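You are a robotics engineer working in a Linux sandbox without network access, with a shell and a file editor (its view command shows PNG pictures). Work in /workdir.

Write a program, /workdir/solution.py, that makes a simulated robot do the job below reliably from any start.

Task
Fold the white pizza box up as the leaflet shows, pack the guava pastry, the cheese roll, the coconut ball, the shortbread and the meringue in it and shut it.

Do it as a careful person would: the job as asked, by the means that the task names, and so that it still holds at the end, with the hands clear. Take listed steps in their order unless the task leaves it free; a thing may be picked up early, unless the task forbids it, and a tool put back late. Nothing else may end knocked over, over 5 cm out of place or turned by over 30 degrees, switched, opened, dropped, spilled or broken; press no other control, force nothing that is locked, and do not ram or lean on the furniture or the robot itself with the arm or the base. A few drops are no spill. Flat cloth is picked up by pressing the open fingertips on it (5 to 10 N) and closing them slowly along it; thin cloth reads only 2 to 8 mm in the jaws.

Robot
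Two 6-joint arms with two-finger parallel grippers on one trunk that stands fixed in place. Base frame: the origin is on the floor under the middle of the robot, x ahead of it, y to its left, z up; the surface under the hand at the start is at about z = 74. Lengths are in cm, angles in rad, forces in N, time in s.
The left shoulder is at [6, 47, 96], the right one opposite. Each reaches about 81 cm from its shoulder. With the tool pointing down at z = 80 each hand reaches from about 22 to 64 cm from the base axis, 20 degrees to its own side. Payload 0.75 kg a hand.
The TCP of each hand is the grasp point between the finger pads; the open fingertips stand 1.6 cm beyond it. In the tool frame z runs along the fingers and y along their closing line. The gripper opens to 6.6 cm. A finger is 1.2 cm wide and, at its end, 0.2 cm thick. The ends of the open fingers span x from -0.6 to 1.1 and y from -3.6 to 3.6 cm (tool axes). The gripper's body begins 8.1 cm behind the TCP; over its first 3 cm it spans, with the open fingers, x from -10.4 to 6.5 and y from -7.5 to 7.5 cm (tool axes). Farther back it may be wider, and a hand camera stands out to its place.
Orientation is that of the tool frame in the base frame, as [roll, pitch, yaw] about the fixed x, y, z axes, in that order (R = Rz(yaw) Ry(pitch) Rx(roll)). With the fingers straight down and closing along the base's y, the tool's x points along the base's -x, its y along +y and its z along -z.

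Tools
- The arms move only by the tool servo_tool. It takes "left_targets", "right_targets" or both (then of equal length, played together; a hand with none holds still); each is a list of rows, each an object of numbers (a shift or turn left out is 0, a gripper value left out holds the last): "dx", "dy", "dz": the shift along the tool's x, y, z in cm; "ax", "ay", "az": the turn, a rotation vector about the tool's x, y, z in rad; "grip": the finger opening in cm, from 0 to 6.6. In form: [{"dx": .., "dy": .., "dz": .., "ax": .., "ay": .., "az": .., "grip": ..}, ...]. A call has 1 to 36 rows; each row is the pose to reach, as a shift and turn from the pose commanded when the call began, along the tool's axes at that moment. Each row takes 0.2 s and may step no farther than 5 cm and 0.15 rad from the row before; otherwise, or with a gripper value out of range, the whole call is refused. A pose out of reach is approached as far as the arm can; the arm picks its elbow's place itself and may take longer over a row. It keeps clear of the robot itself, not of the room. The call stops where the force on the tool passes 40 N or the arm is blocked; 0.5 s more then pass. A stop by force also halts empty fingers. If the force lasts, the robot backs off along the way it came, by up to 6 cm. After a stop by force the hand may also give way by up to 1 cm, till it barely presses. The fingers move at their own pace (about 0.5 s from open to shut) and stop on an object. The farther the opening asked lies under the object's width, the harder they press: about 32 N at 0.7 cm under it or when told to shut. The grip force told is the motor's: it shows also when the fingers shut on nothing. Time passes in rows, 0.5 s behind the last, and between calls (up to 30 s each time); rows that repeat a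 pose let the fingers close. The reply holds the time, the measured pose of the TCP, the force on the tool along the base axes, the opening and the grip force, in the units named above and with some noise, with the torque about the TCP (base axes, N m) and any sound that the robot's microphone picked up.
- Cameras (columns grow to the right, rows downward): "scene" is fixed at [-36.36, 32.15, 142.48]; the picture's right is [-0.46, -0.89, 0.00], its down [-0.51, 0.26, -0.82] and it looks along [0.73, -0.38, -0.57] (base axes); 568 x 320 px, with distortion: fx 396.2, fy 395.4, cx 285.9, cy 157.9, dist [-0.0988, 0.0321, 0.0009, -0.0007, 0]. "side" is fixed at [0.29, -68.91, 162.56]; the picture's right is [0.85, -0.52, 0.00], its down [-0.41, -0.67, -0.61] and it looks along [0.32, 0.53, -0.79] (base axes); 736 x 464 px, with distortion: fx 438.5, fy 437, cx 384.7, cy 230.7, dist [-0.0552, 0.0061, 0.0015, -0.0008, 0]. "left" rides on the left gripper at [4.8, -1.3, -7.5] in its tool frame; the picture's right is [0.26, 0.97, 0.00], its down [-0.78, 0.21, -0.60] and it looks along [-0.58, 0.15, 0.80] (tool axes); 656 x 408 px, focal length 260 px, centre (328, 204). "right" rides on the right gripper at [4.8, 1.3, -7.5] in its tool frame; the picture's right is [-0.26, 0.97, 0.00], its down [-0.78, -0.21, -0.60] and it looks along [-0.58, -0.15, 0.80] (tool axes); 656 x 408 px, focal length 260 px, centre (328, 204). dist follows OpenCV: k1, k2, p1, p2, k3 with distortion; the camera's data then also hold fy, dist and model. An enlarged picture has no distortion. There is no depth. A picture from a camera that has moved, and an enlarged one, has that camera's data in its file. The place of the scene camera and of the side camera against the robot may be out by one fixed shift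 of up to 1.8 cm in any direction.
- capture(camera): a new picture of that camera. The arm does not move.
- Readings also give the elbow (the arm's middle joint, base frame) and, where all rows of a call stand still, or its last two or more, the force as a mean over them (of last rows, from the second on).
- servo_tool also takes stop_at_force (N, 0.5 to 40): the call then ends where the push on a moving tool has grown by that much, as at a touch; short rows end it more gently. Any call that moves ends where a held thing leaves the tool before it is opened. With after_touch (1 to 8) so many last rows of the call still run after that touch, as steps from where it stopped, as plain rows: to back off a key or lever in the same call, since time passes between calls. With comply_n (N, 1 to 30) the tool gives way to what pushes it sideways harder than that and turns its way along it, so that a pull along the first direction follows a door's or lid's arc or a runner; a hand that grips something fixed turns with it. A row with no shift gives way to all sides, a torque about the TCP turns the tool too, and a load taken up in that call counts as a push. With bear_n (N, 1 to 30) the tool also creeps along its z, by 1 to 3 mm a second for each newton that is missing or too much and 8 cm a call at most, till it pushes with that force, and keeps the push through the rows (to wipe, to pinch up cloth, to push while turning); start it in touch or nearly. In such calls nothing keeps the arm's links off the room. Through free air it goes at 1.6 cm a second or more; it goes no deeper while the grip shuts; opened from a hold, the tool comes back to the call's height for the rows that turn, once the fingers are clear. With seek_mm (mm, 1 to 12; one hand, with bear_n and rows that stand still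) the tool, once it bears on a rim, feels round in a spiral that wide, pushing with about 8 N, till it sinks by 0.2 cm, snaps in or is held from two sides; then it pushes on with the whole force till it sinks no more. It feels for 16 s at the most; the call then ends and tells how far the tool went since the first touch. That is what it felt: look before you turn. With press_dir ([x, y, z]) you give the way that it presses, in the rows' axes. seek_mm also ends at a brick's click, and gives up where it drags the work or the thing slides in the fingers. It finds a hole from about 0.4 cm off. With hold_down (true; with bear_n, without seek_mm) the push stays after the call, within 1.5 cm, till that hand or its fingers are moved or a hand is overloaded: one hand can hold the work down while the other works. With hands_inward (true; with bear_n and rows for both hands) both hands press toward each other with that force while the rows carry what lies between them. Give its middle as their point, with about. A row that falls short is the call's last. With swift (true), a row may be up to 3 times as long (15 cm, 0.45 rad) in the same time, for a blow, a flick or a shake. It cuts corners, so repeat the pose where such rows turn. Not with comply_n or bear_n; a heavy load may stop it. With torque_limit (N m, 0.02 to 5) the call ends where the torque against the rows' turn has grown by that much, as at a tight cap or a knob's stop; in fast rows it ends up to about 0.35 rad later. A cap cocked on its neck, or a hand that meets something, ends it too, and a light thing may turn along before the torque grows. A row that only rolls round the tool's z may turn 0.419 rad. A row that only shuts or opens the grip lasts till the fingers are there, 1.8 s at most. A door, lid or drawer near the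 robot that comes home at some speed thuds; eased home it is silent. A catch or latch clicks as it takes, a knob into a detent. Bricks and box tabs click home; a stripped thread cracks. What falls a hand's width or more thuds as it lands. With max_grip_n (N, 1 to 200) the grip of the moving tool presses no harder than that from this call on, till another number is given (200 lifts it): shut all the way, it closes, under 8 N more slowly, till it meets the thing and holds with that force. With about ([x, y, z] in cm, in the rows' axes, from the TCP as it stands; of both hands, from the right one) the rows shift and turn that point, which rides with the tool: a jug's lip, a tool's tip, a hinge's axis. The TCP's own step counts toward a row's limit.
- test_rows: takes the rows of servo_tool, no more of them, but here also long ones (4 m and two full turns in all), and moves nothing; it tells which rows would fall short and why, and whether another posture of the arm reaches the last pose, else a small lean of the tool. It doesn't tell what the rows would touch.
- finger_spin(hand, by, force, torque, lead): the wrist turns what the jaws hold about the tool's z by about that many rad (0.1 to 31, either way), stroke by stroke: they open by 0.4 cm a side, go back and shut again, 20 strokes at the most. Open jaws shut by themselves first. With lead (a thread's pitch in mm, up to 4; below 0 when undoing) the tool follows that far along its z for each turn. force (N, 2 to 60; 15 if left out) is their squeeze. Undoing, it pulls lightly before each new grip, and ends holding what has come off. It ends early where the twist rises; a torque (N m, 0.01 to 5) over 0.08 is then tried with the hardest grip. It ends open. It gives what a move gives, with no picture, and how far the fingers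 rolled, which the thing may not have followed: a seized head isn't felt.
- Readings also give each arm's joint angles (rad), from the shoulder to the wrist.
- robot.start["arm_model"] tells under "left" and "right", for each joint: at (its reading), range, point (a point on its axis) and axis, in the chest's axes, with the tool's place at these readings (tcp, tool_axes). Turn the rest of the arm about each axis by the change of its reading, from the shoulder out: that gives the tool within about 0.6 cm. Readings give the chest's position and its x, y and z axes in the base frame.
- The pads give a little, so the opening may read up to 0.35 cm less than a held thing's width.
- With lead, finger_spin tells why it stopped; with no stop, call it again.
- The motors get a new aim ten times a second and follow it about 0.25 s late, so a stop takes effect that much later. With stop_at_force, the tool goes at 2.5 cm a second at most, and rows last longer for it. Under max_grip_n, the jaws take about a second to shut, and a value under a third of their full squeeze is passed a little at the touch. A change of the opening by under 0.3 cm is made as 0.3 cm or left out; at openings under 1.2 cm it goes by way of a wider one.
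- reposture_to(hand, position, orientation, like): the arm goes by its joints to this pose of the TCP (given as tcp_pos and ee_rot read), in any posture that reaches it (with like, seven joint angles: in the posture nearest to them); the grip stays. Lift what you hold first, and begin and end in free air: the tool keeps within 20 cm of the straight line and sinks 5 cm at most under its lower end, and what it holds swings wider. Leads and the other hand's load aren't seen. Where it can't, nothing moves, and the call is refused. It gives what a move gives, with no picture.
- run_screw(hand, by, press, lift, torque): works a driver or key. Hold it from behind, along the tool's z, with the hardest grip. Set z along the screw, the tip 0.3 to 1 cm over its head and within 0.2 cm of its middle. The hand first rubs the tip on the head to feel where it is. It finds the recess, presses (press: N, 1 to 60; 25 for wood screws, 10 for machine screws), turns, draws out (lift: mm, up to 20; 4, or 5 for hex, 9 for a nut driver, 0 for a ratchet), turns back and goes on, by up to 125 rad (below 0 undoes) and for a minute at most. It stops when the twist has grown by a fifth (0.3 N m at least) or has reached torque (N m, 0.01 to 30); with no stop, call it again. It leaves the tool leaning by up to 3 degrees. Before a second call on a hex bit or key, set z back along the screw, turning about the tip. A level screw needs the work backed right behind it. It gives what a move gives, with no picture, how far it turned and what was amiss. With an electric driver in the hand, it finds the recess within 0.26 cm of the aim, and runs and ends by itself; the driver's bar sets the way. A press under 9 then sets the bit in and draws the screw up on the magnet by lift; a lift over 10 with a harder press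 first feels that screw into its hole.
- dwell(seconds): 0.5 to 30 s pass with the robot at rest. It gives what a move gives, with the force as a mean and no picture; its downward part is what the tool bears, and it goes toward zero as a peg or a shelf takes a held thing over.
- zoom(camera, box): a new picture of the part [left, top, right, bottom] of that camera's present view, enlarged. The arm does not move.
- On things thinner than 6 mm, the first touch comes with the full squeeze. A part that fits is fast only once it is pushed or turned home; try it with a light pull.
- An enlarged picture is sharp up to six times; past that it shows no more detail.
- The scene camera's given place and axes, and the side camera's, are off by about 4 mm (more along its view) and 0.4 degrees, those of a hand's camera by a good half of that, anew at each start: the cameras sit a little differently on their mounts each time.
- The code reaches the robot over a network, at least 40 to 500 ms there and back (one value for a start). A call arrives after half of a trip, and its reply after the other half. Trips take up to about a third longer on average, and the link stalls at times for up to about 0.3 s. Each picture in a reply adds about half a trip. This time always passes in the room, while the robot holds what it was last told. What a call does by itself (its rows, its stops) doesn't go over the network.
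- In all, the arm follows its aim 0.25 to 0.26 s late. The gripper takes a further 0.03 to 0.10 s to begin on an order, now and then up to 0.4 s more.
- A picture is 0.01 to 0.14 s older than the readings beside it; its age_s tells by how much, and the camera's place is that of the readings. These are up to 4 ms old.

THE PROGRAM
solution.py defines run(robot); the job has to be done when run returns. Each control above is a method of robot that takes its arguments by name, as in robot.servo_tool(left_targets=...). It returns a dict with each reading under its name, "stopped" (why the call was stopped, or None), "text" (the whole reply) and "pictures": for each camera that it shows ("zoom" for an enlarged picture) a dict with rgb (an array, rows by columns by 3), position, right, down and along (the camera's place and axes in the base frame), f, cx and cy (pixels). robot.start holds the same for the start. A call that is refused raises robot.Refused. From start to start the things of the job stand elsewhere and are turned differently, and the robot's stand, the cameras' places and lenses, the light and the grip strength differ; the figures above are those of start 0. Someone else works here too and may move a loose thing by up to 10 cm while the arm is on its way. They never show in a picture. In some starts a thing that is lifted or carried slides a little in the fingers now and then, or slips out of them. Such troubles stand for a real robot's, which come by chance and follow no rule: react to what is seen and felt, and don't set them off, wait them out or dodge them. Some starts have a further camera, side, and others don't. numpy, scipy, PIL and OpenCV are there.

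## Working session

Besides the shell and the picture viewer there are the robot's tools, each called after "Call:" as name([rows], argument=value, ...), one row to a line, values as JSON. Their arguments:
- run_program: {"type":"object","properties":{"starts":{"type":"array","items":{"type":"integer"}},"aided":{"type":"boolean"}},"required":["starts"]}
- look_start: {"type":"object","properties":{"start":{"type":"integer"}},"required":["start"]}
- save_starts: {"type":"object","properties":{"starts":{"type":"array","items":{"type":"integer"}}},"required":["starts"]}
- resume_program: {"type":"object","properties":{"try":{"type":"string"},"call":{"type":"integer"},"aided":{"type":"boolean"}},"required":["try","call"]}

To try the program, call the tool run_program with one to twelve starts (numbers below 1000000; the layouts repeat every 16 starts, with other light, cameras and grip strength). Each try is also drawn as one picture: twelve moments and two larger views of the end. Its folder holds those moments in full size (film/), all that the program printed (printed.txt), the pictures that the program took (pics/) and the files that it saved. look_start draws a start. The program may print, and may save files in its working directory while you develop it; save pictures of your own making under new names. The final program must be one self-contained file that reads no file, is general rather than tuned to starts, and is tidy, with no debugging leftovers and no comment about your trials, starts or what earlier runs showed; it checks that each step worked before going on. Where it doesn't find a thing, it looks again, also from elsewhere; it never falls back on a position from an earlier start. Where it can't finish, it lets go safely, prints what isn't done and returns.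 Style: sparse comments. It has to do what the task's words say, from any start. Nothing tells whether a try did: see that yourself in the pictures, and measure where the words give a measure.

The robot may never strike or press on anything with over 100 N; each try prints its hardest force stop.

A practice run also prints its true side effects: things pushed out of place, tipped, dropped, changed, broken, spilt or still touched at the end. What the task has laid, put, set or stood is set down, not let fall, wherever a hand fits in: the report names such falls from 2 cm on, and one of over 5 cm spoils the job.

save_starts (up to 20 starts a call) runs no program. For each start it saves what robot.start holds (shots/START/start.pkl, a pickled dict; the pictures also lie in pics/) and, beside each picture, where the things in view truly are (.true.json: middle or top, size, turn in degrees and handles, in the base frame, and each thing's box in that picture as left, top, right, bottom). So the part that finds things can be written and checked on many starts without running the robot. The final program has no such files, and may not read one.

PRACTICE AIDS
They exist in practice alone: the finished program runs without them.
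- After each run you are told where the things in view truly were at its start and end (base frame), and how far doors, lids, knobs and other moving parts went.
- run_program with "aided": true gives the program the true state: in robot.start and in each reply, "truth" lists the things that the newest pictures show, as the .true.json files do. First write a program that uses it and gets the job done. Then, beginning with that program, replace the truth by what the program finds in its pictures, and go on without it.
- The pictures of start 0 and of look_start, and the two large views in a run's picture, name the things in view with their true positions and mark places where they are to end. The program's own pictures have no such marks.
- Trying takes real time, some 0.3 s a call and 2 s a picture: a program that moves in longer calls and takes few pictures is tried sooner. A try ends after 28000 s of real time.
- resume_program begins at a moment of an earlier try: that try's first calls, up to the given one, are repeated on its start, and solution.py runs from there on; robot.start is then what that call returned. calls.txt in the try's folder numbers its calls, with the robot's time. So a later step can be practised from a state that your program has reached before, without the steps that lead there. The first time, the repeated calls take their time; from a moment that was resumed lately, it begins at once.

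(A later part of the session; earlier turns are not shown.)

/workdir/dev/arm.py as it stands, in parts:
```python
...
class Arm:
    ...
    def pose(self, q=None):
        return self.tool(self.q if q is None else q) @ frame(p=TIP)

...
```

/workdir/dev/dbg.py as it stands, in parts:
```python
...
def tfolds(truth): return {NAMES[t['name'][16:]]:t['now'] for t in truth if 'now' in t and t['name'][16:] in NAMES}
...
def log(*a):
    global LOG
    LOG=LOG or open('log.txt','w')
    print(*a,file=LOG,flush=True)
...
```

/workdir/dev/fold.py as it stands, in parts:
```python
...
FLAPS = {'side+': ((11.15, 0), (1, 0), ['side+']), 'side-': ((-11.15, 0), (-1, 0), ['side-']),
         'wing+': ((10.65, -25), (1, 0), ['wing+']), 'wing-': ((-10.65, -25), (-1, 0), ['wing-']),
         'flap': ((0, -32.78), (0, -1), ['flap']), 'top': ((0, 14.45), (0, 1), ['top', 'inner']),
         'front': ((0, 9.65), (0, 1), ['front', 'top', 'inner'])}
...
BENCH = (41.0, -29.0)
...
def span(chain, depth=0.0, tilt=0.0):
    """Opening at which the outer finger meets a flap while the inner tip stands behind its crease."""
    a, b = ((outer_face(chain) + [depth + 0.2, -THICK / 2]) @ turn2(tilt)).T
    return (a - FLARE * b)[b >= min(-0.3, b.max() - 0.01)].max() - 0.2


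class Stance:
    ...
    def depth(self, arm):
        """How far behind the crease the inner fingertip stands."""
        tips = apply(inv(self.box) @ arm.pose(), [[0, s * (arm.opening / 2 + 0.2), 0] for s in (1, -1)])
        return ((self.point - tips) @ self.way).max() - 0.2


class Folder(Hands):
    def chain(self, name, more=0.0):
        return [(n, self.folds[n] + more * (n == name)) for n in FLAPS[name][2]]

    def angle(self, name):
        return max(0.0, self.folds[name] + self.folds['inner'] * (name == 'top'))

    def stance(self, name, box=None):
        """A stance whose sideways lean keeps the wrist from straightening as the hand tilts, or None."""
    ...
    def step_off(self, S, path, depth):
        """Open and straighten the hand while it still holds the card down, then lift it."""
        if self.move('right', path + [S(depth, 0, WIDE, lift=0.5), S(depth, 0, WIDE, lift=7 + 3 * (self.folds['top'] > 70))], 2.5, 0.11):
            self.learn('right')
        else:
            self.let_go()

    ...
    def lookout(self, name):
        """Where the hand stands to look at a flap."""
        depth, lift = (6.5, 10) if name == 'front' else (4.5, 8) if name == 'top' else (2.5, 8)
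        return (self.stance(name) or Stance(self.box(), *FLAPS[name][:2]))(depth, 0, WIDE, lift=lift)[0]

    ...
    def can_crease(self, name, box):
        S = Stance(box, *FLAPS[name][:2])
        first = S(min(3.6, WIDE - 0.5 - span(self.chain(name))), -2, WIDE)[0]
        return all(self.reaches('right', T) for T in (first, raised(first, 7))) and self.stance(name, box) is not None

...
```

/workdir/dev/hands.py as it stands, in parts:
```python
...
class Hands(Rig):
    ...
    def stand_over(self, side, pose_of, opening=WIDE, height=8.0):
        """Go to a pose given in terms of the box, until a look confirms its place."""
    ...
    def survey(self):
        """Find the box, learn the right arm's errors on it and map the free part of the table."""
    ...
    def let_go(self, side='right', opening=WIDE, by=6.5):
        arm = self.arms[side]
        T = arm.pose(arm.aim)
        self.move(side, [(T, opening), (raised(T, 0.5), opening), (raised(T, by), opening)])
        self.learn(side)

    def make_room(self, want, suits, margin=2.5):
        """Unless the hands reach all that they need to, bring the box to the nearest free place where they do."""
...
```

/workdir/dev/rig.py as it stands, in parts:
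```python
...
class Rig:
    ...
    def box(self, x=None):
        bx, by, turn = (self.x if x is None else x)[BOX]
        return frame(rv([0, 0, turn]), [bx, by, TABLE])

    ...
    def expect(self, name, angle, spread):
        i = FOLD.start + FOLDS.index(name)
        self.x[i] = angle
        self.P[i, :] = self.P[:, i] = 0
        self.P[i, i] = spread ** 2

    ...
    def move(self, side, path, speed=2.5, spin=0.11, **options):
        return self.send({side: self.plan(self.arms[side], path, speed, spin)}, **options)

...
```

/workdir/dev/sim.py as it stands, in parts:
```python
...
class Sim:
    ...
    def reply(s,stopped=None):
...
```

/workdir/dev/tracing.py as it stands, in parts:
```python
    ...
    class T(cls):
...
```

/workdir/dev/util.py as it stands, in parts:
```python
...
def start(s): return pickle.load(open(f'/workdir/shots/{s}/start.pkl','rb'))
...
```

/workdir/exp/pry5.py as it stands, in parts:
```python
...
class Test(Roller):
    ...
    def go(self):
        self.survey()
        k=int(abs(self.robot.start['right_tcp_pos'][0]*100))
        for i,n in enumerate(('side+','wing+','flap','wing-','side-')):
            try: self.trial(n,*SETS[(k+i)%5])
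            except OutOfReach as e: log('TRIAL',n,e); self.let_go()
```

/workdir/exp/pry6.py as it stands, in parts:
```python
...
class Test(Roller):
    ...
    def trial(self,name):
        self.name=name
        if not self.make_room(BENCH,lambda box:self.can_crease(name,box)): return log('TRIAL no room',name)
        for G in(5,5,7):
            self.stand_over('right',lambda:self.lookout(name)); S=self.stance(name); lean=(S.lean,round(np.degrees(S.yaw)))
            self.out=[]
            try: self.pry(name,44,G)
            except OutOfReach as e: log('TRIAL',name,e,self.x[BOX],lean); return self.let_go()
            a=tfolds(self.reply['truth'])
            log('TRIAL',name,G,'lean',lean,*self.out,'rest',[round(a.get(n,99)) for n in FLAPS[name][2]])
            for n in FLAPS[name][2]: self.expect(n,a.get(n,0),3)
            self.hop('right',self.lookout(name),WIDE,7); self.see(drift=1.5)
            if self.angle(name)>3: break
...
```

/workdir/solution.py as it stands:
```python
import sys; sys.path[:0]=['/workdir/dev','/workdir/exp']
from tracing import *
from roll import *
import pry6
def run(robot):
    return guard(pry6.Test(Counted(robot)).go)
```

```bash
cd /workdir
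cat > exp/pry8.py <<'E'
from roll import *
from dbg import log,tfolds,tbox
class Test(Roller):
    def attempt(self,name,kind,G,D,I):
        S,arm=self.stance(name),self.arms['right']; reach=span(self.chain(name)); out=[]
        axis=S.box[:3,:3]@np.cross(S.way,UP)
        def rec():
            F=S.box[:3,:3].T@arm.force
            out.append(f'[d{S.depth(arm):.1f} w{arm.opening:.2f}/{self.reply["right_grip_force"]:.0f} F{F@S.way:.0f},{F[2]:.0f} M{axis@self.reply["right_ft_torque"]:.1f} f{tfolds(self.reply["truth"]).get(name,99):.0f}'+('!' if self.reply['stopped'] else '')+']')
        if kind=='B':
            def at(clear,dip,w=WIDE,lift=0.0,**push): return S(WIDE-reach-clear,-dip,w,lift+max(0,7*np.radians(dip)-THICK),**push)
            ok=self.move('right',[at(0.45,3.8,lift=k) for k in(6,1.2,.15)]+[at(0.45,3.8,down=10,share=1),at(0,3.8,down=10,inward=4,share=1)]
                 +[at(0,3.6-0.3*k,WIDE-0.15*k,down=17,inward=3,share=.5) for k in range(9)],1.5,max_grip_n=G); tilt=-1.2
        else:
            d,tilt=WIDE-0.45-reach,-2.3
            ok=self.move('right',[S(d,tilt,WIDE,lift=k) for k in(6,1.2,.15)]+[S(d,tilt,WIDE,down=17,share=.5)]
                 +[S(d,tilt,reach+d-.6,down=17,inward=2,share=.5)]*3,1.5,max_grip_n=G)
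        rec(); w,d=arm.opening,S.depth(arm); t=tilt
        for ts in((-.5,1,2.5,4,6,8,10,12,14),(16,18,20,23,26,30,34,38,41,44)):
            if not ok or arm.opening<arm.grip+.15: break
            ok=self.move('right',[S(d,t,w-t*t/2400,down=D,inward=I,grip=max(0,w-1.0-t/25)) for t in ts],1.0,0.09); rec(); t=ts[-1]
        d=S.depth(arm)
        self.step_off(S,[S(d,t*.6,min(WIDE,arm.opening+1),down=12),S(d,0,WIDE,down=12)],d)
        a=tfolds(self.reply['truth'])
        log('TRIAL',name,kind,G,D,I,'L',S.lean,*out,'rest',*[round(a.get(n,99)) for n in FLAPS[name][2]])
        for n in FLAPS[name][2]: self.expect(n,a.get(n,0),3)
        self.hop('right',self.lookout(name),WIDE,7); self.see(drift=1.5)
    def go(self):
        self.survey(); k=int(abs(self.robot.start['right_tcp_pos'][0]*100))
        for name in('side+','wing+','flap','wing-','side-'):
            if not self.make_room(BENCH,lambda box:self.can_crease(name,box)): log('TRIAL no room',name); continue
            for _ in range(2):
                k+=1
                if np.linalg.norm(gap(self.lookout(name),self.arms['right'].pose())*[1,1,.5,9,9,9])>3.5: self.stand_over('right',lambda:self.lookout(name))
                try: self.attempt(name,'BC'[k%2],(12,16,22)[k%3],24,8)
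                except OutOfReach as e: log('TRIAL',name,e); self.let_go(); break
                if self.angle(name)>2: break
E
sed -i 's/pry6/pry8/g' solution.py; python -c "
import sys; sys.path[:0]=['dev','exp']; import pry8"
```

```text
(no output)
```

Call:
run_program(starts=[5,3,8,21,14,2], aided=true)

```text
start 5: the program ran to its end; ended at 176 s after 70 calls; force stops 2, the hardest at 40 N; side effects: none; picture: runs/045_start5/film.png
truly, at the start (base frame, cm): white pizza box middle [37.7, -28.2, 74.1], turned -170.0 degrees; guava pastry middle [42.3, 21.3, 75.4], turned -165.0 degrees; white pizza box inside top [37.7, -28.4, 74.3], turned -170.0 degrees; cheese roll middle [34.2, 18.8, 75.5], turned -165.0 degrees; coconut ball middle [43.9, 12.7, 75.8], turned -170.0 degrees; shortbread middle [36.2, 8.2, 75.3], turned -170.0 degrees; meringue middle [45.5, 4.2, 75.9], turned -168.0 degrees; white pizza box front wall middle [35.7, -16.3, 74.1], turned to -0.0 degrees (shut 90.0, open 0.0); white pizza box wall top middle [35.2, -13.6, 74.1], turned to -0.0 degrees (shut 90.0, open 0.0); white pizza box inner wall middle [34.8, -11.0, 74.1], turned to 0.0 degrees (shut 90.0, open 0.0); white pizza box left front ear middle [49.0, -13.9, 74.1], turned to -0.0 degrees (shut 90.0, open 0.0); white pizza box left side middle [51.1, -26.0, 74.1], turned to 0.0 degrees (shut 90.0, open 0.0); white pizza box right front ear middle [22.3, -18.4, 74.1], turned to -0.0 degrees (shut 90.0, open 0.0); white pizza box right side middle [24.3, -30.5, 74.1], turned to 0.0 degrees (shut 90.0, open 0.0); baking sheet middle [39.8, 11.9, 74.4], turned -169.0 degrees; white pizza box back wall middle [39.7, -40.1, 74.1], turned to -0.0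 degrees (shut 90.0, open 0.0)
truly, at the end (base frame, cm): white pizza box middle [40.4, -28.7, 74.1], turned -174.0 degrees; guava pastry middle [42.3, 21.3, 75.4], turned -165.0 degrees; white pizza box inside top [40.4, -28.9, 74.3], turned -174.0 degrees; cheese roll middle [34.2, 18.8, 75.5], turned -165.0 degrees; coconut ball middle [43.9, 12.7, 75.8], turned -170.0 degrees; shortbread middle [36.2, 8.2, 75.3], turned -170.0 degrees; meringue middle [45.5, 4.2, 75.9], turned -168.0 degrees; white pizza box right side middle [27.0, -30.0, 74.8], turned to 14.5 degrees (shut 90.0, open 0.0); white pizza box right front ear middle [25.8, -17.8, 74.8], turned to 0.1 degrees (shut 90.0, open 0.0); white pizza box right back ear middle [28.2, -42.0, 74.8], turned to 0.4 degrees (shut 90.0, open 0.0); white pizza box front wall middle [39.2, -16.7, 74.2], turned to 0.1 degrees (shut 90.0, open 0.0); white pizza box back wall middle [41.6, -40.7, 74.2], turned to 0.1 degrees (shut 90.0, open 0.0); white pizza box wall top middle [39.0, -13.9, 74.2], turned to -0.0 degrees (shut 90.0, open 0.0); white pizza box inner wall middle [38.7, -11.3, 74.2], turned to -0.0 degrees (shut 90.0, open 0.0); white pizza box right lid wing middle [30.2, -53.8, 74.4], turned to 6.8 degrees (shut 90.0, open 0.0); white pizza box left side middle [53.9, -27.4, 74.4], turned to 5.6 degrees (shut 90.0, open 0.0)
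truly, parts that move: white pizza box front wall turns from 90 (shut) to 0 (open) degrees: -0 at the start, -0 to 0.1 on the way, 0.1 at the end; white pizza box wall top turns from 90 (shut) to 0 (open) degrees: -0 at the start, -0 to -0 on the way, -0 at the end; white pizza box inner wall turns from 90 (shut) to 0 (open) degrees: 0 at the start, 0 to 0 on the way, -0 at the end; white pizza box left front ear turns from 90 (shut) to 0 (open) degrees: -0 at the start, -0 to 0.1 on the way, 0.1 at the end; white pizza box left side turns from 90 (shut) to 0 (open) degrees: 0 at the start, 0 to 21.1 on the way, 5.6 at the end; white pizza box right front ear turns from 90 (shut) to 0 (open) degrees: -0 at the start, -0 to 0.1 on the way, 0.1 at the end; white pizza box right side turns from 90 (shut) to 0 (open) degrees: 0 at the start, 0 to 21.8 on the way, 14.5 at the end; white pizza box back wall turns from 90 (shut) to 0 (open) degrees: -0 at the start, -0.2 to 0.1 on the way, 0.1 at the end

start 3: the program ran to its end; ended at 148 s after 61 calls; force stops 1, the hardest at 40 N; side effects: none; picture: runs/045_start3/film.png
truly, at the start (base frame, cm): white pizza box middle [34.3, -25.3, 74.1], turned -166.0 degrees; guava pastry middle [36.3, 13.4, 75.4], turned -40.0 degrees; white pizza box inside top [34.3, -25.4, 74.3], turned -166.0 degrees; cheese roll middle [42.9, 8.1, 75.5], turned -40.0 degrees; coconut ball middle [42.4, 19.6, 75.8], turned -45.0 degrees; shortbread middle [50.5, 15.9, 75.3], turned -45.0 degrees; meringue middle [48.5, 25.8, 75.9], turned -43.0 degrees; white pizza box front wall middle [31.4, -13.5, 74.1], turned to -0.0 degrees (shut 90.0, open 0.0); white pizza box left front ear middle [44.5, -10.1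, 74.1], turned to -0.0 degrees (shut 90.0, open 0.0); white pizza box wall top middle [30.7, -10.9, 74.1], turned to -0.0 degrees (shut 90.0, open 0.0); white pizza box left side middle [47.4, -22.0, 74.1], turned to 0.0 degrees (shut 90.0, open 0.0); white pizza box inner wall middle [30.1, -8.3, 74.1], turned to 0.0 degrees (shut 90.0, open 0.0); baking sheet middle [45.4, 16.7, 74.4], turned -44.0 degrees; white pizza box back wall middle [37.1, -37.0, 74.1], turned to -0.0 degrees (shut 90.0, open 0.0); white pizza box right front ear middle [18.2, -16.6, 74.1], turned to -0.0 degrees (shut 90.0, open 0.0); white pizza box left back ear middle [50.3, -33.7, 74.1], turned to 0.0 degrees (shut 90.0, open 0.0)
truly, at the end (base frame, cm): white pizza box middle [36.1, -24.5, 74.2], turned -168.0 degrees; guava pastry middle [36.3, 13.4, 75.4], turned -40.0 degrees; white pizza box inside top [36.1, -24.7, 74.3], turned -168.0 degrees; cheese roll middle [42.9, 8.1, 75.5], turned -40.0 degrees; coconut ball middle [42.4, 19.6, 75.8], turned -45.0 degrees; shortbread middle [50.5, 15.9, 75.3], turned -45.0 degrees; meringue middle [48.5, 25.8, 75.9], turned -43.0 degrees; white pizza box right lid wing middle [28.8, -50.5, 74.8], turned to 21.8 degrees (shut 90.0, open 0.0); white pizza box lid middle [40.9, -47.6, 74.1], turned to 0.1 degrees (shut 90.0, open 0.0); white pizza box right back ear middle [25.3, -39.0, 74.2], turned to 0.2 degrees (shut 90.0, open 0.0); white pizza box lid flap middle [43.1, -58.5, 74.2], turned to 2.0 degrees (shut 90.0, open 0.0); white pizza box back wall middle [38.5, -36.3, 74.2], turned to -0.2 degrees (shut 90.0, open 0.0); white pizza box right side middle [22.8, -27.3, 74.2], turned to 0.1 degrees (shut 90.0, open 0.0); white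 pizza box left lid wing middle [53.3, -45.4, 74.2], turned to 0.6 degrees (shut 90.0, open 0.0); baking sheet middle [45.4, 16.7, 74.4], turned -44.0 degrees; white pizza box left back ear middle [51.8, -33.5, 74.3], turned to -0.0 degrees (shut 90.0, open 0.0)
truly, parts that move: white pizza box front wall turns from 90 (shut) to 0 (open) degrees: -0 at the start, -0 to 0.1 on the way, 0 at the end; white pizza box left front ear turns from 90 (shut) to 0 (open) degrees: -0 at the start, -0 to 0.2 on the way, 0.1 at the end; white pizza box wall top turns from 90 (shut) to 0 (open) degrees: -0 at the start, -0 to -0 on the way, -0 at the end; white pizza box left side turns from 90 (shut) to 0 (open) degrees: 0 at the start, 0 to 19.7 on the way, 4 at the end; white pizza box inner wall turns from 90 (shut) to 0 (open) degrees: 0 at the start, 0 to 0 on the way, 0 at the end; white pizza box back wall turns from 90 (shut) to 0 (open) degrees: -0 at the start, -0.3 to 0.1 on the way, -0.2 at the end; white pizza box right front ear turns from 90 (shut) to 0 (open) degrees: -0 at the start, -0 to -0 on the way, -0 at the end; white pizza box left back ear turns from 90 (shut) to 0 (open) degrees: 0 at the start, 0 to 0 on the way, -0 at the end

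start 8: the program ran to its end; ended at 157 s after 61 calls; force stops 0; side effects: none; picture: runs/045_start8/film.png
truly, at the start (base frame, cm): white pizza box middle [43.4, -13.2, 74.1], turned -178.0 degrees; guava pastry middle [43.5, 31.8, 75.4], turned 164.0 degrees; white pizza box inside top [43.4, -13.4, 74.3], turned -178.0 degrees; cheese roll middle [35.3, 33.9, 75.5], turned 164.0 degrees; coconut ball middle [40.5, 23.6, 75.8], turned 159.0 degrees; shortbread middle [31.5, 23.7, 75.3], turned 159.0 degrees; meringue middle [37.4, 15.5, 75.9], turned 161.0 degrees; white pizza box right front ear middle [29.4, -1.5, 74.1], turned to -0.0 degrees (shut 90.0, open 0.0); white pizza box front wall middle [43.0, -1.1, 74.1], turned to -0.0 degrees (shut 90.0, open 0.0); white pizza box right side middle [29.9, -13.7, 74.1], turned to 0.0 degrees (shut 90.0, open 0.0); white pizza box wall top middle [42.9, 1.6, 74.1], turned to -0.0 degrees (shut 90.0, open 0.0); white pizza box inner wall middle [42.8, 4.3, 74.1], turned to 0.0 degrees (shut 90.0, open 0.0); white pizza box right back ear middle [30.3, -25.7, 74.1], turned to 0.0 degrees (shut 90.0, open 0.0); white pizza box back wall middle [43.9, -25.3, 74.1], turned to -0.0 degrees (shut 90.0, open 0.0); white pizza box left front ear middle [56.5, -0.5, 74.1], turned to -0.0 degrees (shut 90.0, open 0.0); white pizza box left side middle [57.0, -12.7, 74.1], turned to 0.0 degrees (shut 90.0, open 0.0)
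truly, at the end (base frame, cm): white pizza box middle [41.3, -28.1, 74.1], turned -178.0 degrees; guava pastry middle [43.5, 31.8, 75.4], turned 164.0 degrees; white pizza box inside top [41.3, -28.3, 74.3], turned -178.0 degrees; cheese roll middle [35.3, 33.9, 75.5], turned 164.0 degrees; coconut ball middle [40.5, 23.6, 75.8], turned 159.0 degrees; shortbread middle [31.5, 23.7, 75.3], turned 159.0 degrees; meringue middle [37.4, 15.5, 75.9], turned 161.0 degrees; white pizza box right side middle [27.7, -28.5, 74.3], turned to 3.8 degrees (shut 90.0, open 0.0); white pizza box right front ear middle [27.4, -16.3, 74.3], turned to 0.1 degrees (shut 90.0, open 0.0); white pizza box right back ear middle [28.1, -40.5, 74.3], turned to 0.2 degrees (shut 90.0, open 0.0); white pizza box front wall middle [40.9, -16.1, 74.2], turned to 0.1 degrees (shut 90.0, open 0.0); white pizza box back wall middle [41.6, -40.2, 74.2], turned to 0.0 degrees (shut 90.0, open 0.0); white pizza box wall top middle [40.8, -13.3, 74.2], turned to -0.0 degrees (shut 90.0, open 0.0); white pizza box inner wall middle [40.8, -10.6, 74.2], turned to -0.0 degrees (shut 90.0, open 0.0); white pizza box right lid wing middle [29.4, -52.4, 74.3], turned to 4.3 degrees (shut 90.0, open 0.0); white pizza box left side middle [54.8, -27.7, 74.4], turned to 5.5 degrees (shut 90.0, open 0.0)
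truly, parts that move: white pizza box right front ear turns from 90 (shut) to 0 (open) degrees: -0 at the start, -0 to 0.1 on the way, 0.1 at the end; white pizza box front wall turns from 90 (shut) to 0 (open) degrees: -0 at the start, -0 to 0.1 on the way, 0.1 at the end; white pizza box right side turns from 90 (shut) to 0 (open) degrees: 0 at the start, 0 to 21.1 on the way, 3.8 at the end; white pizza box wall top turns from 90 (shut) to 0 (open) degrees: -0 at the start, -0 to -0 on the way, -0 at the end; white pizza box inner wall turns from 90 (shut) to 0 (open) degrees: 0 at the start, 0 to 0 on the way, -0 at the end; white pizza box right back ear turns from 90 (shut) to 0 (open) degrees: 0 at the start, 0 to 0.2 on the way, 0.2 at the end; white pizza box back wall turns from 90 (shut) to 0 (open) degrees: -0 at the start, -0.4 to 0.1 on the way, 0 at the end; white pizza box left front ear turns from 90 (shut) to 0 (open) degrees: -0 at the start, -0 to -0 on the way, 0 at the end

start 21: the program ran to its end; ended at 162 s after 63 calls; force stops 0; side effects: none; picture: runs/045_start21/film.png
truly, at the start (base frame, cm): white pizza box middle [37.7, -28.2, 74.1], turned -170.0 degrees; guava pastry middle [42.3, 21.3, 75.4], turned -165.0 degrees; white pizza box inside top [37.7, -28.4, 74.3], turned -170.0 degrees; cheese roll middle [34.2, 18.9, 75.5], turned -165.0 degrees; coconut ball middle [43.9, 12.7, 75.8], turned -170.0 degrees; shortbread middle [36.2, 8.2, 75.3], turned -170.0 degrees; meringue middle [45.5, 4.2, 75.9], turned -168.0 degrees; baking sheet middle [39.8, 12.0, 74.4], turned -169.0 degrees; white pizza box front wall middle [35.7, -16.3, 74.1], turned to -0.0 degrees (shut 90.0, open 0.0); white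 pizza box wall top middle [35.2, -13.6, 74.1], turned to -0.0 degrees (shut 90.0, open 0.0); white pizza box left side middle [51.1, -26.0, 74.1], turned to 0.0 degrees (shut 90.0, open 0.0); white pizza box inner wall middle [34.8, -11.0, 74.1], turned to 0.0 degrees (shut 90.0, open 0.0); white pizza box left front ear middle [49.0, -13.9, 74.1], turned to -0.0 degrees (shut 90.0, open 0.0); white pizza box right side middle [24.3, -30.5, 74.1], turned to 0.0 degrees (shut 90.0, open 0.0); white pizza box back wall middle [39.7, -40.1, 74.1], turned to -0.0 degrees (shut 90.0, open 0.0); white pizza box right front ear middle [22.3, -18.4, 74.1], turned to -0.0 degrees (shut 90.0, open 0.0)
truly, at the end (base frame, cm): white pizza box middle [41.8, -27.7, 74.1], turned -172.0 degrees; guava pastry middle [42.3, 21.3, 75.4], turned -165.0 degrees; white pizza box inside top [41.8, -27.9, 74.3], turned -172.0 degrees; cheese roll middle [34.2, 18.9, 75.5], turned -165.0 degrees; coconut ball middle [43.9, 12.7, 75.8], turned -170.0 degrees; shortbread middle [36.2, 8.2, 75.3], turned -170.0 degrees; meringue middle [45.5, 4.2, 75.9], turned -168.0 degrees; white pizza box right side middle [28.5, -29.5, 75.1], turned to 22.1 degrees (shut 90.0, open 0.0); white pizza box right front ear middle [26.9, -17.4, 75.1], turned to 0.2 degrees (shut 90.0, open 0.0); white pizza box right back ear middle [30.2, -41.4, 75.1], turned to 0.1 degrees (shut 90.0, open 0.0); white pizza box front wall middle [40.2, -15.7, 74.2], turned to 0.4 degrees (shut 90.0, open 0.0); white pizza box back wall middle [43.4, -39.7, 74.1], turned to 0.0 degrees (shut 90.0, open 0.0); white pizza box wall top middle [39.8, -13.0, 74.2], turned to -0.0 degrees (shut 90.0, open 0.0); white pizza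 box inner wall middle [39.4, -10.4, 74.2], turned to -0.0 degrees (shut 90.0, open 0.0); baking sheet middle [39.8, 12.0, 74.4], turned -169.0 degrees; white pizza box right lid wing middle [32.9, -53.1, 75.2], turned to 32.8 degrees (shut 90.0, open 0.0)
truly, parts that move: white pizza box front wall turns from 90 (shut) to 0 (open) degrees: -0 at the start, -0 to 0.6 on the way, 0.4 at the end; white pizza box wall top turns from 90 (shut) to 0 (open) degrees: -0 at the start, -0 to -0 on the way, -0 at the end; white pizza box left side turns from 90 (shut) to 0 (open) degrees: 0 at the start, 0 to 56.3 on the way, 21 at the end; white pizza box inner wall turns from 90 (shut) to 0 (open) degrees: 0 at the start, 0 to 0 on the way, -0 at the end; white pizza box left front ear turns from 90 (shut) to 0 (open) degrees: -0 at the start, -0 to 0.3 on the way, 0.2 at the end; white pizza box right side turns from 90 (shut) to 0 (open) degrees: 0 at the start, 0 to 22.2 on the way, 22.1 at the end; white pizza box back wall turns from 90 (shut) to 0 (open) degrees: -0 at the start, -0.1 to 0.3 on the way, 0 at the end; white pizza box right front ear turns from 90 (shut) to 0 (open) degrees: -0 at the start, -0 to 0.2 on the way, 0.2 at the end

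start 14: the program ran to its end; ended at 160 s after 70 calls; force stops 0; side effects: none; picture: runs/045_start14/film.png
truly, at the start (base frame, cm): white pizza box middle [37.0, -30.1, 74.1], turned -169.0 degrees; guava pastry middle [57.9, -4.5, 75.4], turned 72.0 degrees; white pizza box inside top [37.1, -30.2, 74.3], turned -169.0 degrees; cheese roll middle [60.2, 3.6, 75.5], turned 72.0 degrees; coconut ball middle [49.8, -1.2, 75.8], turned 67.0 degrees; shortbread middle [50.1, 7.7, 75.3], turned 67.0 degrees; meringue middle [41.7, 2.0, 75.9], turned 69.0 degrees; white pizza box front wall middle [34.7, -18.2, 74.1], turned to -0.0 degrees (shut 90.0, open 0.0); white pizza box back wall middle [39.3, -41.9, 74.1], turned to -0.0 degrees (shut 90.0, open 0.0); white pizza box left side middle [50.3, -27.5, 74.1], turned to 0.0 degrees (shut 90.0, open 0.0); white pizza box right side middle [23.7, -32.7, 74.1], turned to 0.0 degrees (shut 90.0, open 0.0); white pizza box wall top middle [34.2, -15.5, 74.1], turned to -0.0 degrees (shut 90.0, open 0.0); baking sheet middle [51.4, 2.7, 74.4], turned 68.0 degrees; white pizza box inner wall middle [33.7, -12.9, 74.1], turned to 0.0 degrees (shut 90.0, open 0.0); white pizza box left back ear middle [52.6, -39.3, 74.1], turned to 0.0 degrees (shut 90.0, open 0.0); white pizza box left front ear middle [48.0, -15.4, 74.1], turned to -0.0 degrees (shut 90.0, open 0.0)
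truly, at the end (base frame, cm): white pizza box middle [40.4, -27.4, 74.2], turned -169.0 degrees; guava pastry middle [57.9, -4.5, 75.4], turned 72.0 degrees; white pizza box inside top [40.5, -27.6, 74.3], turned -169.0 degrees; cheese roll middle [60.2, 3.6, 75.5], turned 72.0 degrees; coconut ball middle [49.8, -1.2, 75.8], turned 67.0 degrees; shortbread middle [50.1, 7.7, 75.3], turned 67.0 degrees; meringue middle [41.7, 2.0, 75.9], turned 69.0 degrees; white pizza box right side middle [27.1, -30.0, 74.6], turned to 9.8 degrees (shut 90.0, open 0.0); white pizza box right front ear middle [24.9, -17.9, 74.6], turned to 0.1 degrees (shut 90.0, open 0.0); white pizza box right back ear middle [29.4, -41.8, 74.6], turned to 0.2 degrees (shut 90.0, open 0.0); white pizza box front wall middle [38.2, -15.6, 74.2], turned to 0.2 degrees (shut 90.0, open 0.0); white pizza box back wall middle [42.7, -39.3, 74.1], turned to -0.0 degrees (shut 90.0, open 0.0); white pizza box wall top middle [37.6, -12.9, 74.2], turned to -0.0 degrees (shut 90.0, open 0.0); white pizza box inner wall middle [37.1, -10.2, 74.2], turned to -0.0 degrees (shut 90.0, open 0.0); white pizza box right lid wing middle [32.7, -53.3, 74.9], turned to 23.9 degrees (shut 90.0, open 0.0); white pizza box left side middle [53.8, -24.9, 74.3], turned to 3.8 degrees (shut 90.0, open 0.0)
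truly, parts that move: white pizza box front wall turns from 90 (shut) to 0 (open) degrees: -0 at the start, -0 to 0.3 on the way, 0.2 at the end; white pizza box back wall turns from 90 (shut) to 0 (open) degrees: -0 at the start, -0.1 to 0.2 on the way, -0 at the end; white pizza box left side turns from 90 (shut) to 0 (open) degrees: 0 at the start, 0 to 19.5 on the way, 3.8 at the end; white pizza box right side turns from 90 (shut) to 0 (open) degrees: 0 at the start, 0 to 20.4 on the way, 9.8 at the end; white pizza box wall top turns from 90 (shut) to 0 (open) degrees: -0 at the start, -0 to -0 on the way, -0 at the end; white pizza box inner wall turns from 90 (shut) to 0 (open) degrees: 0 at the start, 0 to 0 on the way, -0 at the end; white pizza box left back ear turns from 90 (shut) to 0 (open) degrees: 0 at the start, 0 to 1 on the way, 0.7 at the end; white pizza box left front ear turns from 90 (shut) to 0 (open) degrees: -0 at the start, -0 to 1.1 on the way, 0.7 at the end

start 2: the program ran to its end; ended at 130 s after 57 calls; force stops 1, the hardest at 40 N; side effects: none; picture: runs/045_start2/film.png
truly, at the start (base frame, cm): white pizza box middle [33.9, -20.3, 74.1], turned -173.0 degrees; guava pastry middle [49.7, 5.0, 75.4], turned 72.0 degrees; white pizza box inside top [33.9, -20.4, 74.3], turned -173.0 degrees; cheese roll middle [52.1, 13.1, 75.5], turned 72.0 degrees; coconut ball middle [41.6, 8.4, 75.8], turned 67.0 degrees; shortbread middle [42.0, 17.3, 75.3], turned 67.0 degrees; meringue middle [33.6, 11.7, 75.9], turned 69.0 degrees; white pizza box front wall middle [32.5, -8.3, 74.1], turned to -0.0 degrees (shut 90.0, open 0.0); white pizza box wall top middle [32.2, -5.6, 74.1], turned to -0.0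 degrees (shut 90.0, open 0.0); baking sheet middle [43.2, 12.2, 74.4], turned 67.0 degrees; white pizza box inner wall middle [31.9, -2.9, 74.1], turned to 0.0 degrees (shut 90.0, open 0.0); white pizza box right side middle [20.4, -21.8, 74.1], turned to 0.0 degrees (shut 90.0, open 0.0); white pizza box right front ear middle [19.0, -9.7, 74.1], turned to -0.0 degrees (shut 90.0, open 0.0); white pizza box left side middle [47.4, -18.7, 74.1], turned to 0.0 degrees (shut 90.0, open 0.0); white pizza box left front ear middle [46.0, -6.6, 74.1], turned to -0.0 degrees (shut 90.0, open 0.0); white pizza box back wall middle [35.3, -32.3, 74.1], turned to -0.0 degrees (shut 90.0, open 0.0)
truly, at the end (base frame, cm): white pizza box middle [37.8, -32.4, 74.2], turned -177.0 degrees; guava pastry middle [49.7, 5.0, 75.4], turned 72.0 degrees; white pizza box inside top [37.8, -32.6, 74.3], turned -177.0 degrees; cheese roll middle [52.1, 13.1, 75.5], turned 72.0 degrees; coconut ball middle [41.6, 8.4, 75.8], turned 67.0 degrees; shortbread middle [42.0, 17.3, 75.3], turned 67.0 degrees; meringue middle [33.6, 11.7, 75.9], turned 69.0 degrees; white pizza box right lid wing middle [26.9, -57.0, 75.2], turned to 33.8 degrees (shut 90.0, open 0.0); white pizza box lid middle [39.1, -56.0, 74.1], turned to 0.1 degrees (shut 90.0, open 0.0); white pizza box right back ear middle [24.9, -45.2, 74.2], turned to 0.2 degrees (shut 90.0, open 0.0); white pizza box lid flap middle [39.8, -67.1, 74.4], turned to 6.0 degrees (shut 90.0, open 0.0); white pizza box back wall middle [38.5, -44.4, 74.2], turned to -0.2 degrees (shut 90.0, open 0.0); white pizza box left lid wing middle [51.7, -55.6, 74.4], turned to 7.3 degrees (shut 90.0, open 0.0); white pizza box right side middle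 [24.2, -33.2, 74.2], turned to 0.2 degrees (shut 90.0, open 0.0); white pizza box left back ear middle [52.0, -43.6, 74.5], turned to 0.0 degrees (shut 90.0, open 0.0); baking sheet middle [43.2, 12.2, 74.4], turned 67.0 degrees
truly, parts that move: white pizza box front wall turns from 90 (shut) to 0 (open) degrees: -0 at the start, -0 to 0.2 on the way, 0.1 at the end; white pizza box wall top turns from 90 (shut) to 0 (open) degrees: -0 at the start, -0 to -0 on the way, -0 at the end; white pizza box inner wall turns from 90 (shut) to 0 (open) degrees: 0 at the start, 0 to 0 on the way, -0 at the end; white pizza box right side turns from 90 (shut) to 0 (open) degrees: 0 at the start, 0 to 0.2 on the way, 0.2 at the end; white pizza box right front ear turns from 90 (shut) to 0 (open) degrees: -0 at the start, -0 to -0 on the way, -0 at the end; white pizza box left side turns from 90 (shut) to 0 (open) degrees: 0 at the start, 0 to 19.2 on the way, 7 at the end; white pizza box left front ear turns from 90 (shut) to 0 (open) degrees: -0 at the start, -0 to 0.2 on the way, 0.2 at the end; white pizza box back wall turns from 90 (shut) to 0 (open) degrees: -0 at the start, -0.3 to 0.1 on the way, -0.2 at the end
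```

```bash
cd /workdir; for r in runs/045*; do echo $r; grep -vE '^   ' $r/log.txt | sed 's/TRIAL //; s/ 24 8 L//' | cut -c1-200; done
```

```text
runs/045_start14
begin 11:34:47
side+ C 22 -12 [d1.1 w5.73/7 F9,13 M-0.2 f1] [d0.6 w4.05/0 F9,22 M-0.3 f0] rest 0
side+ B 12 -12 [d1.9 w5.64/8 F9,11 M-0.4 f2] [d2.4 w5.52/10 F10,18 M-0.3 f20] [d2.4 w2.94/0 F4,21 M-0.2 f4] rest 4
wing+ C 16 0 [d2.0 w5.91/13 F9,11 M-0.4 f1] [d2.0 w4.23/0 F4,25 M-0.5 f0] rest 0
wing+ B 22 0 [d2.5 w5.37/9 F9,10 M-0.4 f3] rest 2
flap C 12 0 [d2.4 w6.42/10 F8,10 M-0.2 f0] [d2.8 w6.21/9 F9,16 M-0.4 f26] [d2.7 w4.86/8 F8,19 M0.2 f69] rest 34
wing- B 16 0 [d2.2 w5.85/16 F16,29 M-1.0 f3] [d2.2 w5.70/14 F12,25 M-0.9 f25] [d1.7 w3.18/0 F-4,3 M-0.1 f24!] rest 24
side- C 22 0 [d1.0 w5.88/10 F16,28 M-0.9 f1] [d1.0 w5.70/18 F12,25 M-0.9 f20] [d0.4 w3.06/0 F10,11 M-0.0 f10] rest 10
end 11:39:10 263 cpu 8
runs/045_start2
begin 11:34:51
side+ B 16 0 [d1.8 w5.67/8 F11,12 M-0.4 f2] [d1.7 w5.37/16 F14,20 M-0.6 f19] [d2.0 w2.76/0 F5,22 M-0.1 f7] rest 7
wing+ C 22 -20 [d2.1 w5.79/9 F10,9 M-0.3 f1] [d1.7 w4.11/0 F11,16 M-0.3 f0] rest 0
wing+ B 12 -20 [d2.5 w5.70/9 F10,8 M-0.3 f2] [d2.9 w5.55/10 F11,15 M-0.6 f24] [d2.9 w2.88/0 F-0,19 M-0.2 f7] rest 7
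flap C 16 0 [d1.7 w5.76/6 F10,17 M-0.3 f0] [d1.9 w4.14/0 F4,10 M-0.1 f6] rest 6
wing- B 22 0 [d2.1 w6.60/0 F0,8 M0.4 f0!] rest 0
wing- C 12 0 [d2.1 w6.03/10 F11,29 M-0.6 f1] [d2.1 w5.85/10 F14,30 M-1.0 f26] [d1.9 w4.77/9 F9,26 M-0.1 f69] rest 34
no room side-
end 11:38:23 212 cpu 5
runs/045_start21
begin 11:34:51
side+ C 22 -12 [d1.3 w5.88/10 F12,13 M-0.4 f1] [d1.1 w4.76/16 F14,20 M-0.6 f16] [d1.4 w3.28/0 F5,21 M-0.1 f1] rest 2
side+ B 12 -12 [d2.0 w5.92/10 F10,9 M-0.4 f4] [d2.2 w5.80/10 F10,20 M-0.7 f23] [d1.9 w4.84/7 F9,18 M-0.1 f56] rest 21
wing+ C 16 12 [d2.1 w5.84/9 F10,9 M-0.4 f1] [d2.2 w5.48/14 F12,17 M-0.6 f24] [d2.2 w3.24/0 F8,17 M-0.1 f9] rest 9
flap B 22 0 [d2.6 w5.72/11 F8,8 M-0.3 f2] [d2.8 w4.64/13 F8,13 M-0.4 f20] [d3.0 w3.04/0 F3,13 M-0.1 f4] rest 4
wing- C 12 0 [d2.0 w5.96/10 F13,25 M-0.7 f1] [d2.0 w5.80/10 F13,25 M-0.8 f25] [d1.9 w4.76/8 F12,21 M-0.0 f69] rest 33
side- B 16 0 [d2.1 w6.24/16 F13,25 M-0.8 f2] [d2.1 w6.08/15 F12,25 M-0.8 f22] [d1.9 w3.44/0 F-3,3 M-0.1 f22!] rest 22
end 11:39:06 256 cpu 5
runs/045_start3
begin 11:35:29
side+ C 16 -12 [d1.4 w5.91/13 F9,13 M-0.2 f1] [d1.6 w5.56/15 F13,20 M-0.7 f20] [d1.6 w2.92/0 F5,20 M-0.0 f4] rest 4
wing+ B 22 12 [d2.8 w5.81/13 F10,11 M-0.4 f2] [d2.6 w4.10/0 F10,18 M-0.3 f0] rest 0
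wing+ C 12 12 [d2.6 w6.29/10 F7,9 M-0.3 f1] [d2.9 w4.67/0 F3,19 M-0.5 f0] rest 0
flap B 16 0 [d2.7 w5.64/8 F9,9 M-0.4 f2] [d3.0 w4.00/0 F5,12 M-0.2 f1] rest 1
flap C 22 0 [d2.1 w5.78/9 F6,7 M-0.1 f2] [d2.0 w4.19/0 F7,11 M-0.1 f2] rest 2
wing- B 12 0 [d2.4 w6.08/0 F-1,4 M-0.1 f1!] rest 1
wing- C 16 0 [d1.8 w5.83/8 F14,32 M-0.8 f2] [d1.8 w5.67/14 F11,28 M-0.8 f26] [d1.1 w2.89/0 F7,9 M0.2 f22] rest 22
no room side-
end 11:39:14 225 cpu 6
runs/045_start5
begin 11:34:53
side+ B 12 -12 [d1.9 w5.97/10 F12,14 M-0.5 f2] [d1.9 w5.85/10 F14,22 M-0.8 f21] [d2.0 w3.08/0 F3,23 M-0.1 f6] rest 6
wing+ C 16 12 [d2.0 w5.78/9 F11,11 M-0.4 f2] [d1.8 w4.08/0 F7,23 M-0.5 f0] rest 0
wing+ B 22 12 [d2.6 w5.59/8 F10,10 M-0.4 f2] [d2.4 w5.00/1 F-4,1 M0.1 f1!] rest 1
flap C 12 0 [d2.2 w6.06/10 F7,8 M-0.3 f1] [d2.3 w5.72/10 F8,16 M-0.4 f25] [d1.9 w4.43/6 F8,17 M0.1 f62] rest 29
wing- B 16 0 [d2.5 w6.12/16 F16,27 M-0.9 f3] [d2.4 w4.50/0 F4,11 M-0.3 f0] rest 0
wing- C 22 0 [d2.0 w6.02/16 F14,28 M-0.8 f2] [d1.6 w5.40/12 F7,7 M-0.4 f25] [d1.8 w3.17/0 F6,4 M-0.1 f7] rest 7
side- B 12 0 [d1.7 w6.27/1 F0,2 M-0.1 f0!] rest 1
side- C 16 0 [d1.2 w6.10/14 F11,22 M-0.7 f2] [d1.2 w5.97/16 F10,24 M-0.8 f22] [d0.7 w3.48/0 F10,11 M-0.1 f14] rest 14
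end 11:39:33 279 cpu 5
runs/045_start8
begin 11:35:33
side+ B 16 -12 [d1.9 w5.99/14 F12,14 M-0.6 f2] [d1.9 w5.87/13 F14,24 M-0.9 f21] [d1.9 w3.14/0 F4,21 M-0.1 f5] rest 5
wing+ C 22 12 [d2.1 w6.03/12 F11,13 M-0.5 f1] [d1.7 w4.28/0 F10,23 M-0.5 f0] rest 0
wing+ B 12 12 [d2.7 w6.10/12 F12,14 M-0.6 f3] [d2.8 w5.93/12 F12,19 M-0.8 f24] [d2.8 w3.45/0 F6,21 M-0.0 f7] rest 7
flap C 16 0 [d1.9 w6.00/12 F6,13 M-0.3 f1] [d2.2 w5.83/14 F8,18 M-0.3 f24] [d2.2 w3.16/0 F5,19 M-0.1 f11] rest 11
wing- B 22 0 [d2.4 w5.99/14 F17,31 M-0.8 f4] [d1.6 w4.27/0 F9,17 M-0.3 f4] rest 4
side- C 12 0 [d1.3 w6.02/12 F9,21 M-0.4 f1] [d1.2 w5.89/11 F10,20 M-0.6 f21] [d1.0 w3.26/0 F6,10 M-0.1 f4] rest 4
end 11:39:20 226 cpu 5
```

```bash
cd /workdir; grep -nE '^(close|tilt|up|sweep|flatten|ear|shifted)' runs/037_start3/log.txt | sed -E 's/ t[0-9]+ r / /; s/box\([^)]*\)//; s/ e\([^)]*\)//; s/(side|[fb]ear)[+-]=[0-9]{2} ?//g' | tail -24 | cut -c1-150; grep -nE '^(close|tilt|up|sweep|flatten)' runs/037_start5/log.txt | sed -E 's/ t[0-9]+ r / /; s/box\([^)]*\)//; s/ e\([^)]*\)//; s/(side|[fb]ear)[+-]=[0-9]{2} ?//g' | tail -14 | cut -c1-150
```

```text
139:up        #184 (-0.0 19.3 7.3) (-0.0 12.7 7.3) F(-0 1 -2) w6.59/0  inner=4 top=42 
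141:sweep 2.6 133 #187 (-0.3 13.1 1.7) (-0.2 11.8 0.3) F(-1 2 23) w1.89/0  inner=11 top=127 
142:up        #188 (0.0 18.5 7.3) (0.0 11.9 7.3) F(1 -1 -4) w6.59/0  inner=4 top=65 
144:flatten 4.5 #191 (-0.2 11.2 1.6) (-0.2 9.9 0.3) F(1 3 20) w1.86/0  inner=12 top=147 
145:up        #192 (0.0 16.5 7.3) (0.1 9.9 7.3) F(1 -0 -4) w6.59/0  inner=4 top=75 
149:close     #198 (-0.1 14.6 0.0) (-0.1 9.0 0.2) F(1 4 30) w5.67/6  top=87 inner=4 
150:tilt      #199 (-0.3 14.0 2.4) (-0.2 9.1 0.3) F(3 8 14) w5.32/5  front=27 inner=4 top=89 
151:tilt      #200 (-0.3 12.5 3.9) (-0.3 9.4 0.4) F(1 6 23) w4.62/3  front=47 top=91 
152:up        #201 (-0.1 15.5 10.1) (-0.1 9.1 10.2) F(1 0 -4) w6.43/0  inner=4 top=76 front=18 
155:close     #205 (-0.1 14.1 0.0) (-0.1 8.1 0.2) F(2 7 29) w5.97/5  front=21 top=75 inner=4 
156:tilt      #206 (-0.2 13.0 2.4) (-0.2 8.3 0.3) F(4 8 14) w5.08/5  front=54 top=75 inner=3 
157:tilt      #207 (-0.3 11.8 3.0) (-0.3 8.7 0.3) F(2 6 19) w4.10/6  front=74 top=70 inner=2 
158:up        #208 (-0.0 14.9 10.3) (-0.0 8.4 10.3) F(1 -0 -3) w6.56/0  inner=2 top=70 front=36 
161:close     #212 (-0.1 12.5 0.0) (-0.1 7.3 0.2) F(-3 3 34) w5.24/4  front=49 top=70 inner=2 
162:tilt      #213 (-0.1 10.1 1.5) (-0.1 7.4 0.3) F(3 4 13) w3.00/5  front=99 top=57 0 4 
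163:tilt      #214 (-0.2 9.4 2.0) (-0.2 7.5 0.3) F(-0 3 24) w2.62/6  front=116 top=53 5 5 
164:up        #215 (0.0 13.9 7.3) (0.0 7.3 7.3) F(-0 -0 -4) w6.59/0  top=59 front=61 
167:shifted   #222 (8.3 -3.1 7.7) (14.8 -3.1 7.7) F(1 -0 -4) w6.59/0  front=60 top=59
184:tilted    #243 (4.0 10.4 4.0) (4.1 6.9 0.3) F(1 2 20) w5.13/0  front=91 top=59 2 
197:close 2.4 #256 (4.2 9.9 1.2) (4.1 7.3 1.2) F(-4 -6 2) w2.62/12  inner=61 front=89 top=97 
198:close 1.8 #257 (4.0 10.1 1.0) (4.0 7.6 0.9) F(4 5 0) w2.51/30  inner=62 front=89 top=97 
199:close 1.4 #258 (4.0 10.3 1.1) (4.0 7.8 1.0) F(5 4 0) w2.48/29  inner=64 front=89 top=96 
200:close 1.1 #259 (4.1 10.3 1.2) (4.1 7.9 1.0) F(4 2 0) w2.48/29  inner=65 front=89 top=95 
201:close 0.9 #260 (4.1 10.5 1.2) (4.1 8.0 1.0) F(5 5 1) w2.46/28  inner=66 front=89 top=94 
131:tilt      #170 (-0.1 12.1 1.5) (-0.1 9.2 0.3) F(3 2 10) w3.14/0  top=3 inner=25 
132:up        #171 (0.0 15.5 10.3) (-0.0 8.9 10.3) F(0 -1 -3) w6.59/0  inner=25 top=3 
135:close     #175 (0.0 14.8 0.2) (0.0 8.9 0.2) F(-1 4 26) w5.93/8  inner=25 
136:tilt      #176 (-0.1 12.3 1.7) (-0.1 9.0 0.3) F(6 3 10) w3.53/0  top=3 inner=25 
137:up        #177 (0.0 15.5 10.1) (-0.0 8.9 10.1) F(0 -1 -3) w6.59/0  inner=25 top=3 
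140:close     #181 (-0.1 14.9 0.2) (-0.1 9.2 0.3) F(-2 6 23) w5.64/6  inner=25 
141:tilt      #182 (-0.2 12.3 1.6) (-0.2 9.3 0.3) F(6 3 9) w3.21/0  top=3 inner=25 
142:up        #183 (-0.1 15.8 10.5) (-0.0 9.2 10.5) F(1 -0 -3) w6.59/0  inner=25 top=3 
145:close     #187 (0.0 14.8 0.2) (0.0 9.0 0.2) F(-3 5 28) w5.83/7  inner=25 
146:tilt      #188 (-0.2 12.0 1.5) (-0.2 9.2 0.3) F(2 3 11) w3.08/0  top=3 inner=25 
147:up        #189 (0.1 15.4 7.0) (0.1 8.8 7.0) F(-1 -0 -5) w6.57/0  inner=25 top=3 
150:close     #193 (-0.1 14.5 0.2) (-0.1 8.9 0.3) F(-1 7 28) w5.53/5  top=2 inner=25 
151:tilt      #194 (-0.2 12.1 1.6) (-0.2 9.2 0.3) F(3 2 12) w3.17/0  top=3 inner=25 
152:up        #195 (0.0 15.5 7.2) (0.0 8.9 7.2) F(-0 -1 -5) w6.55/0  inner=25 top=3 
```

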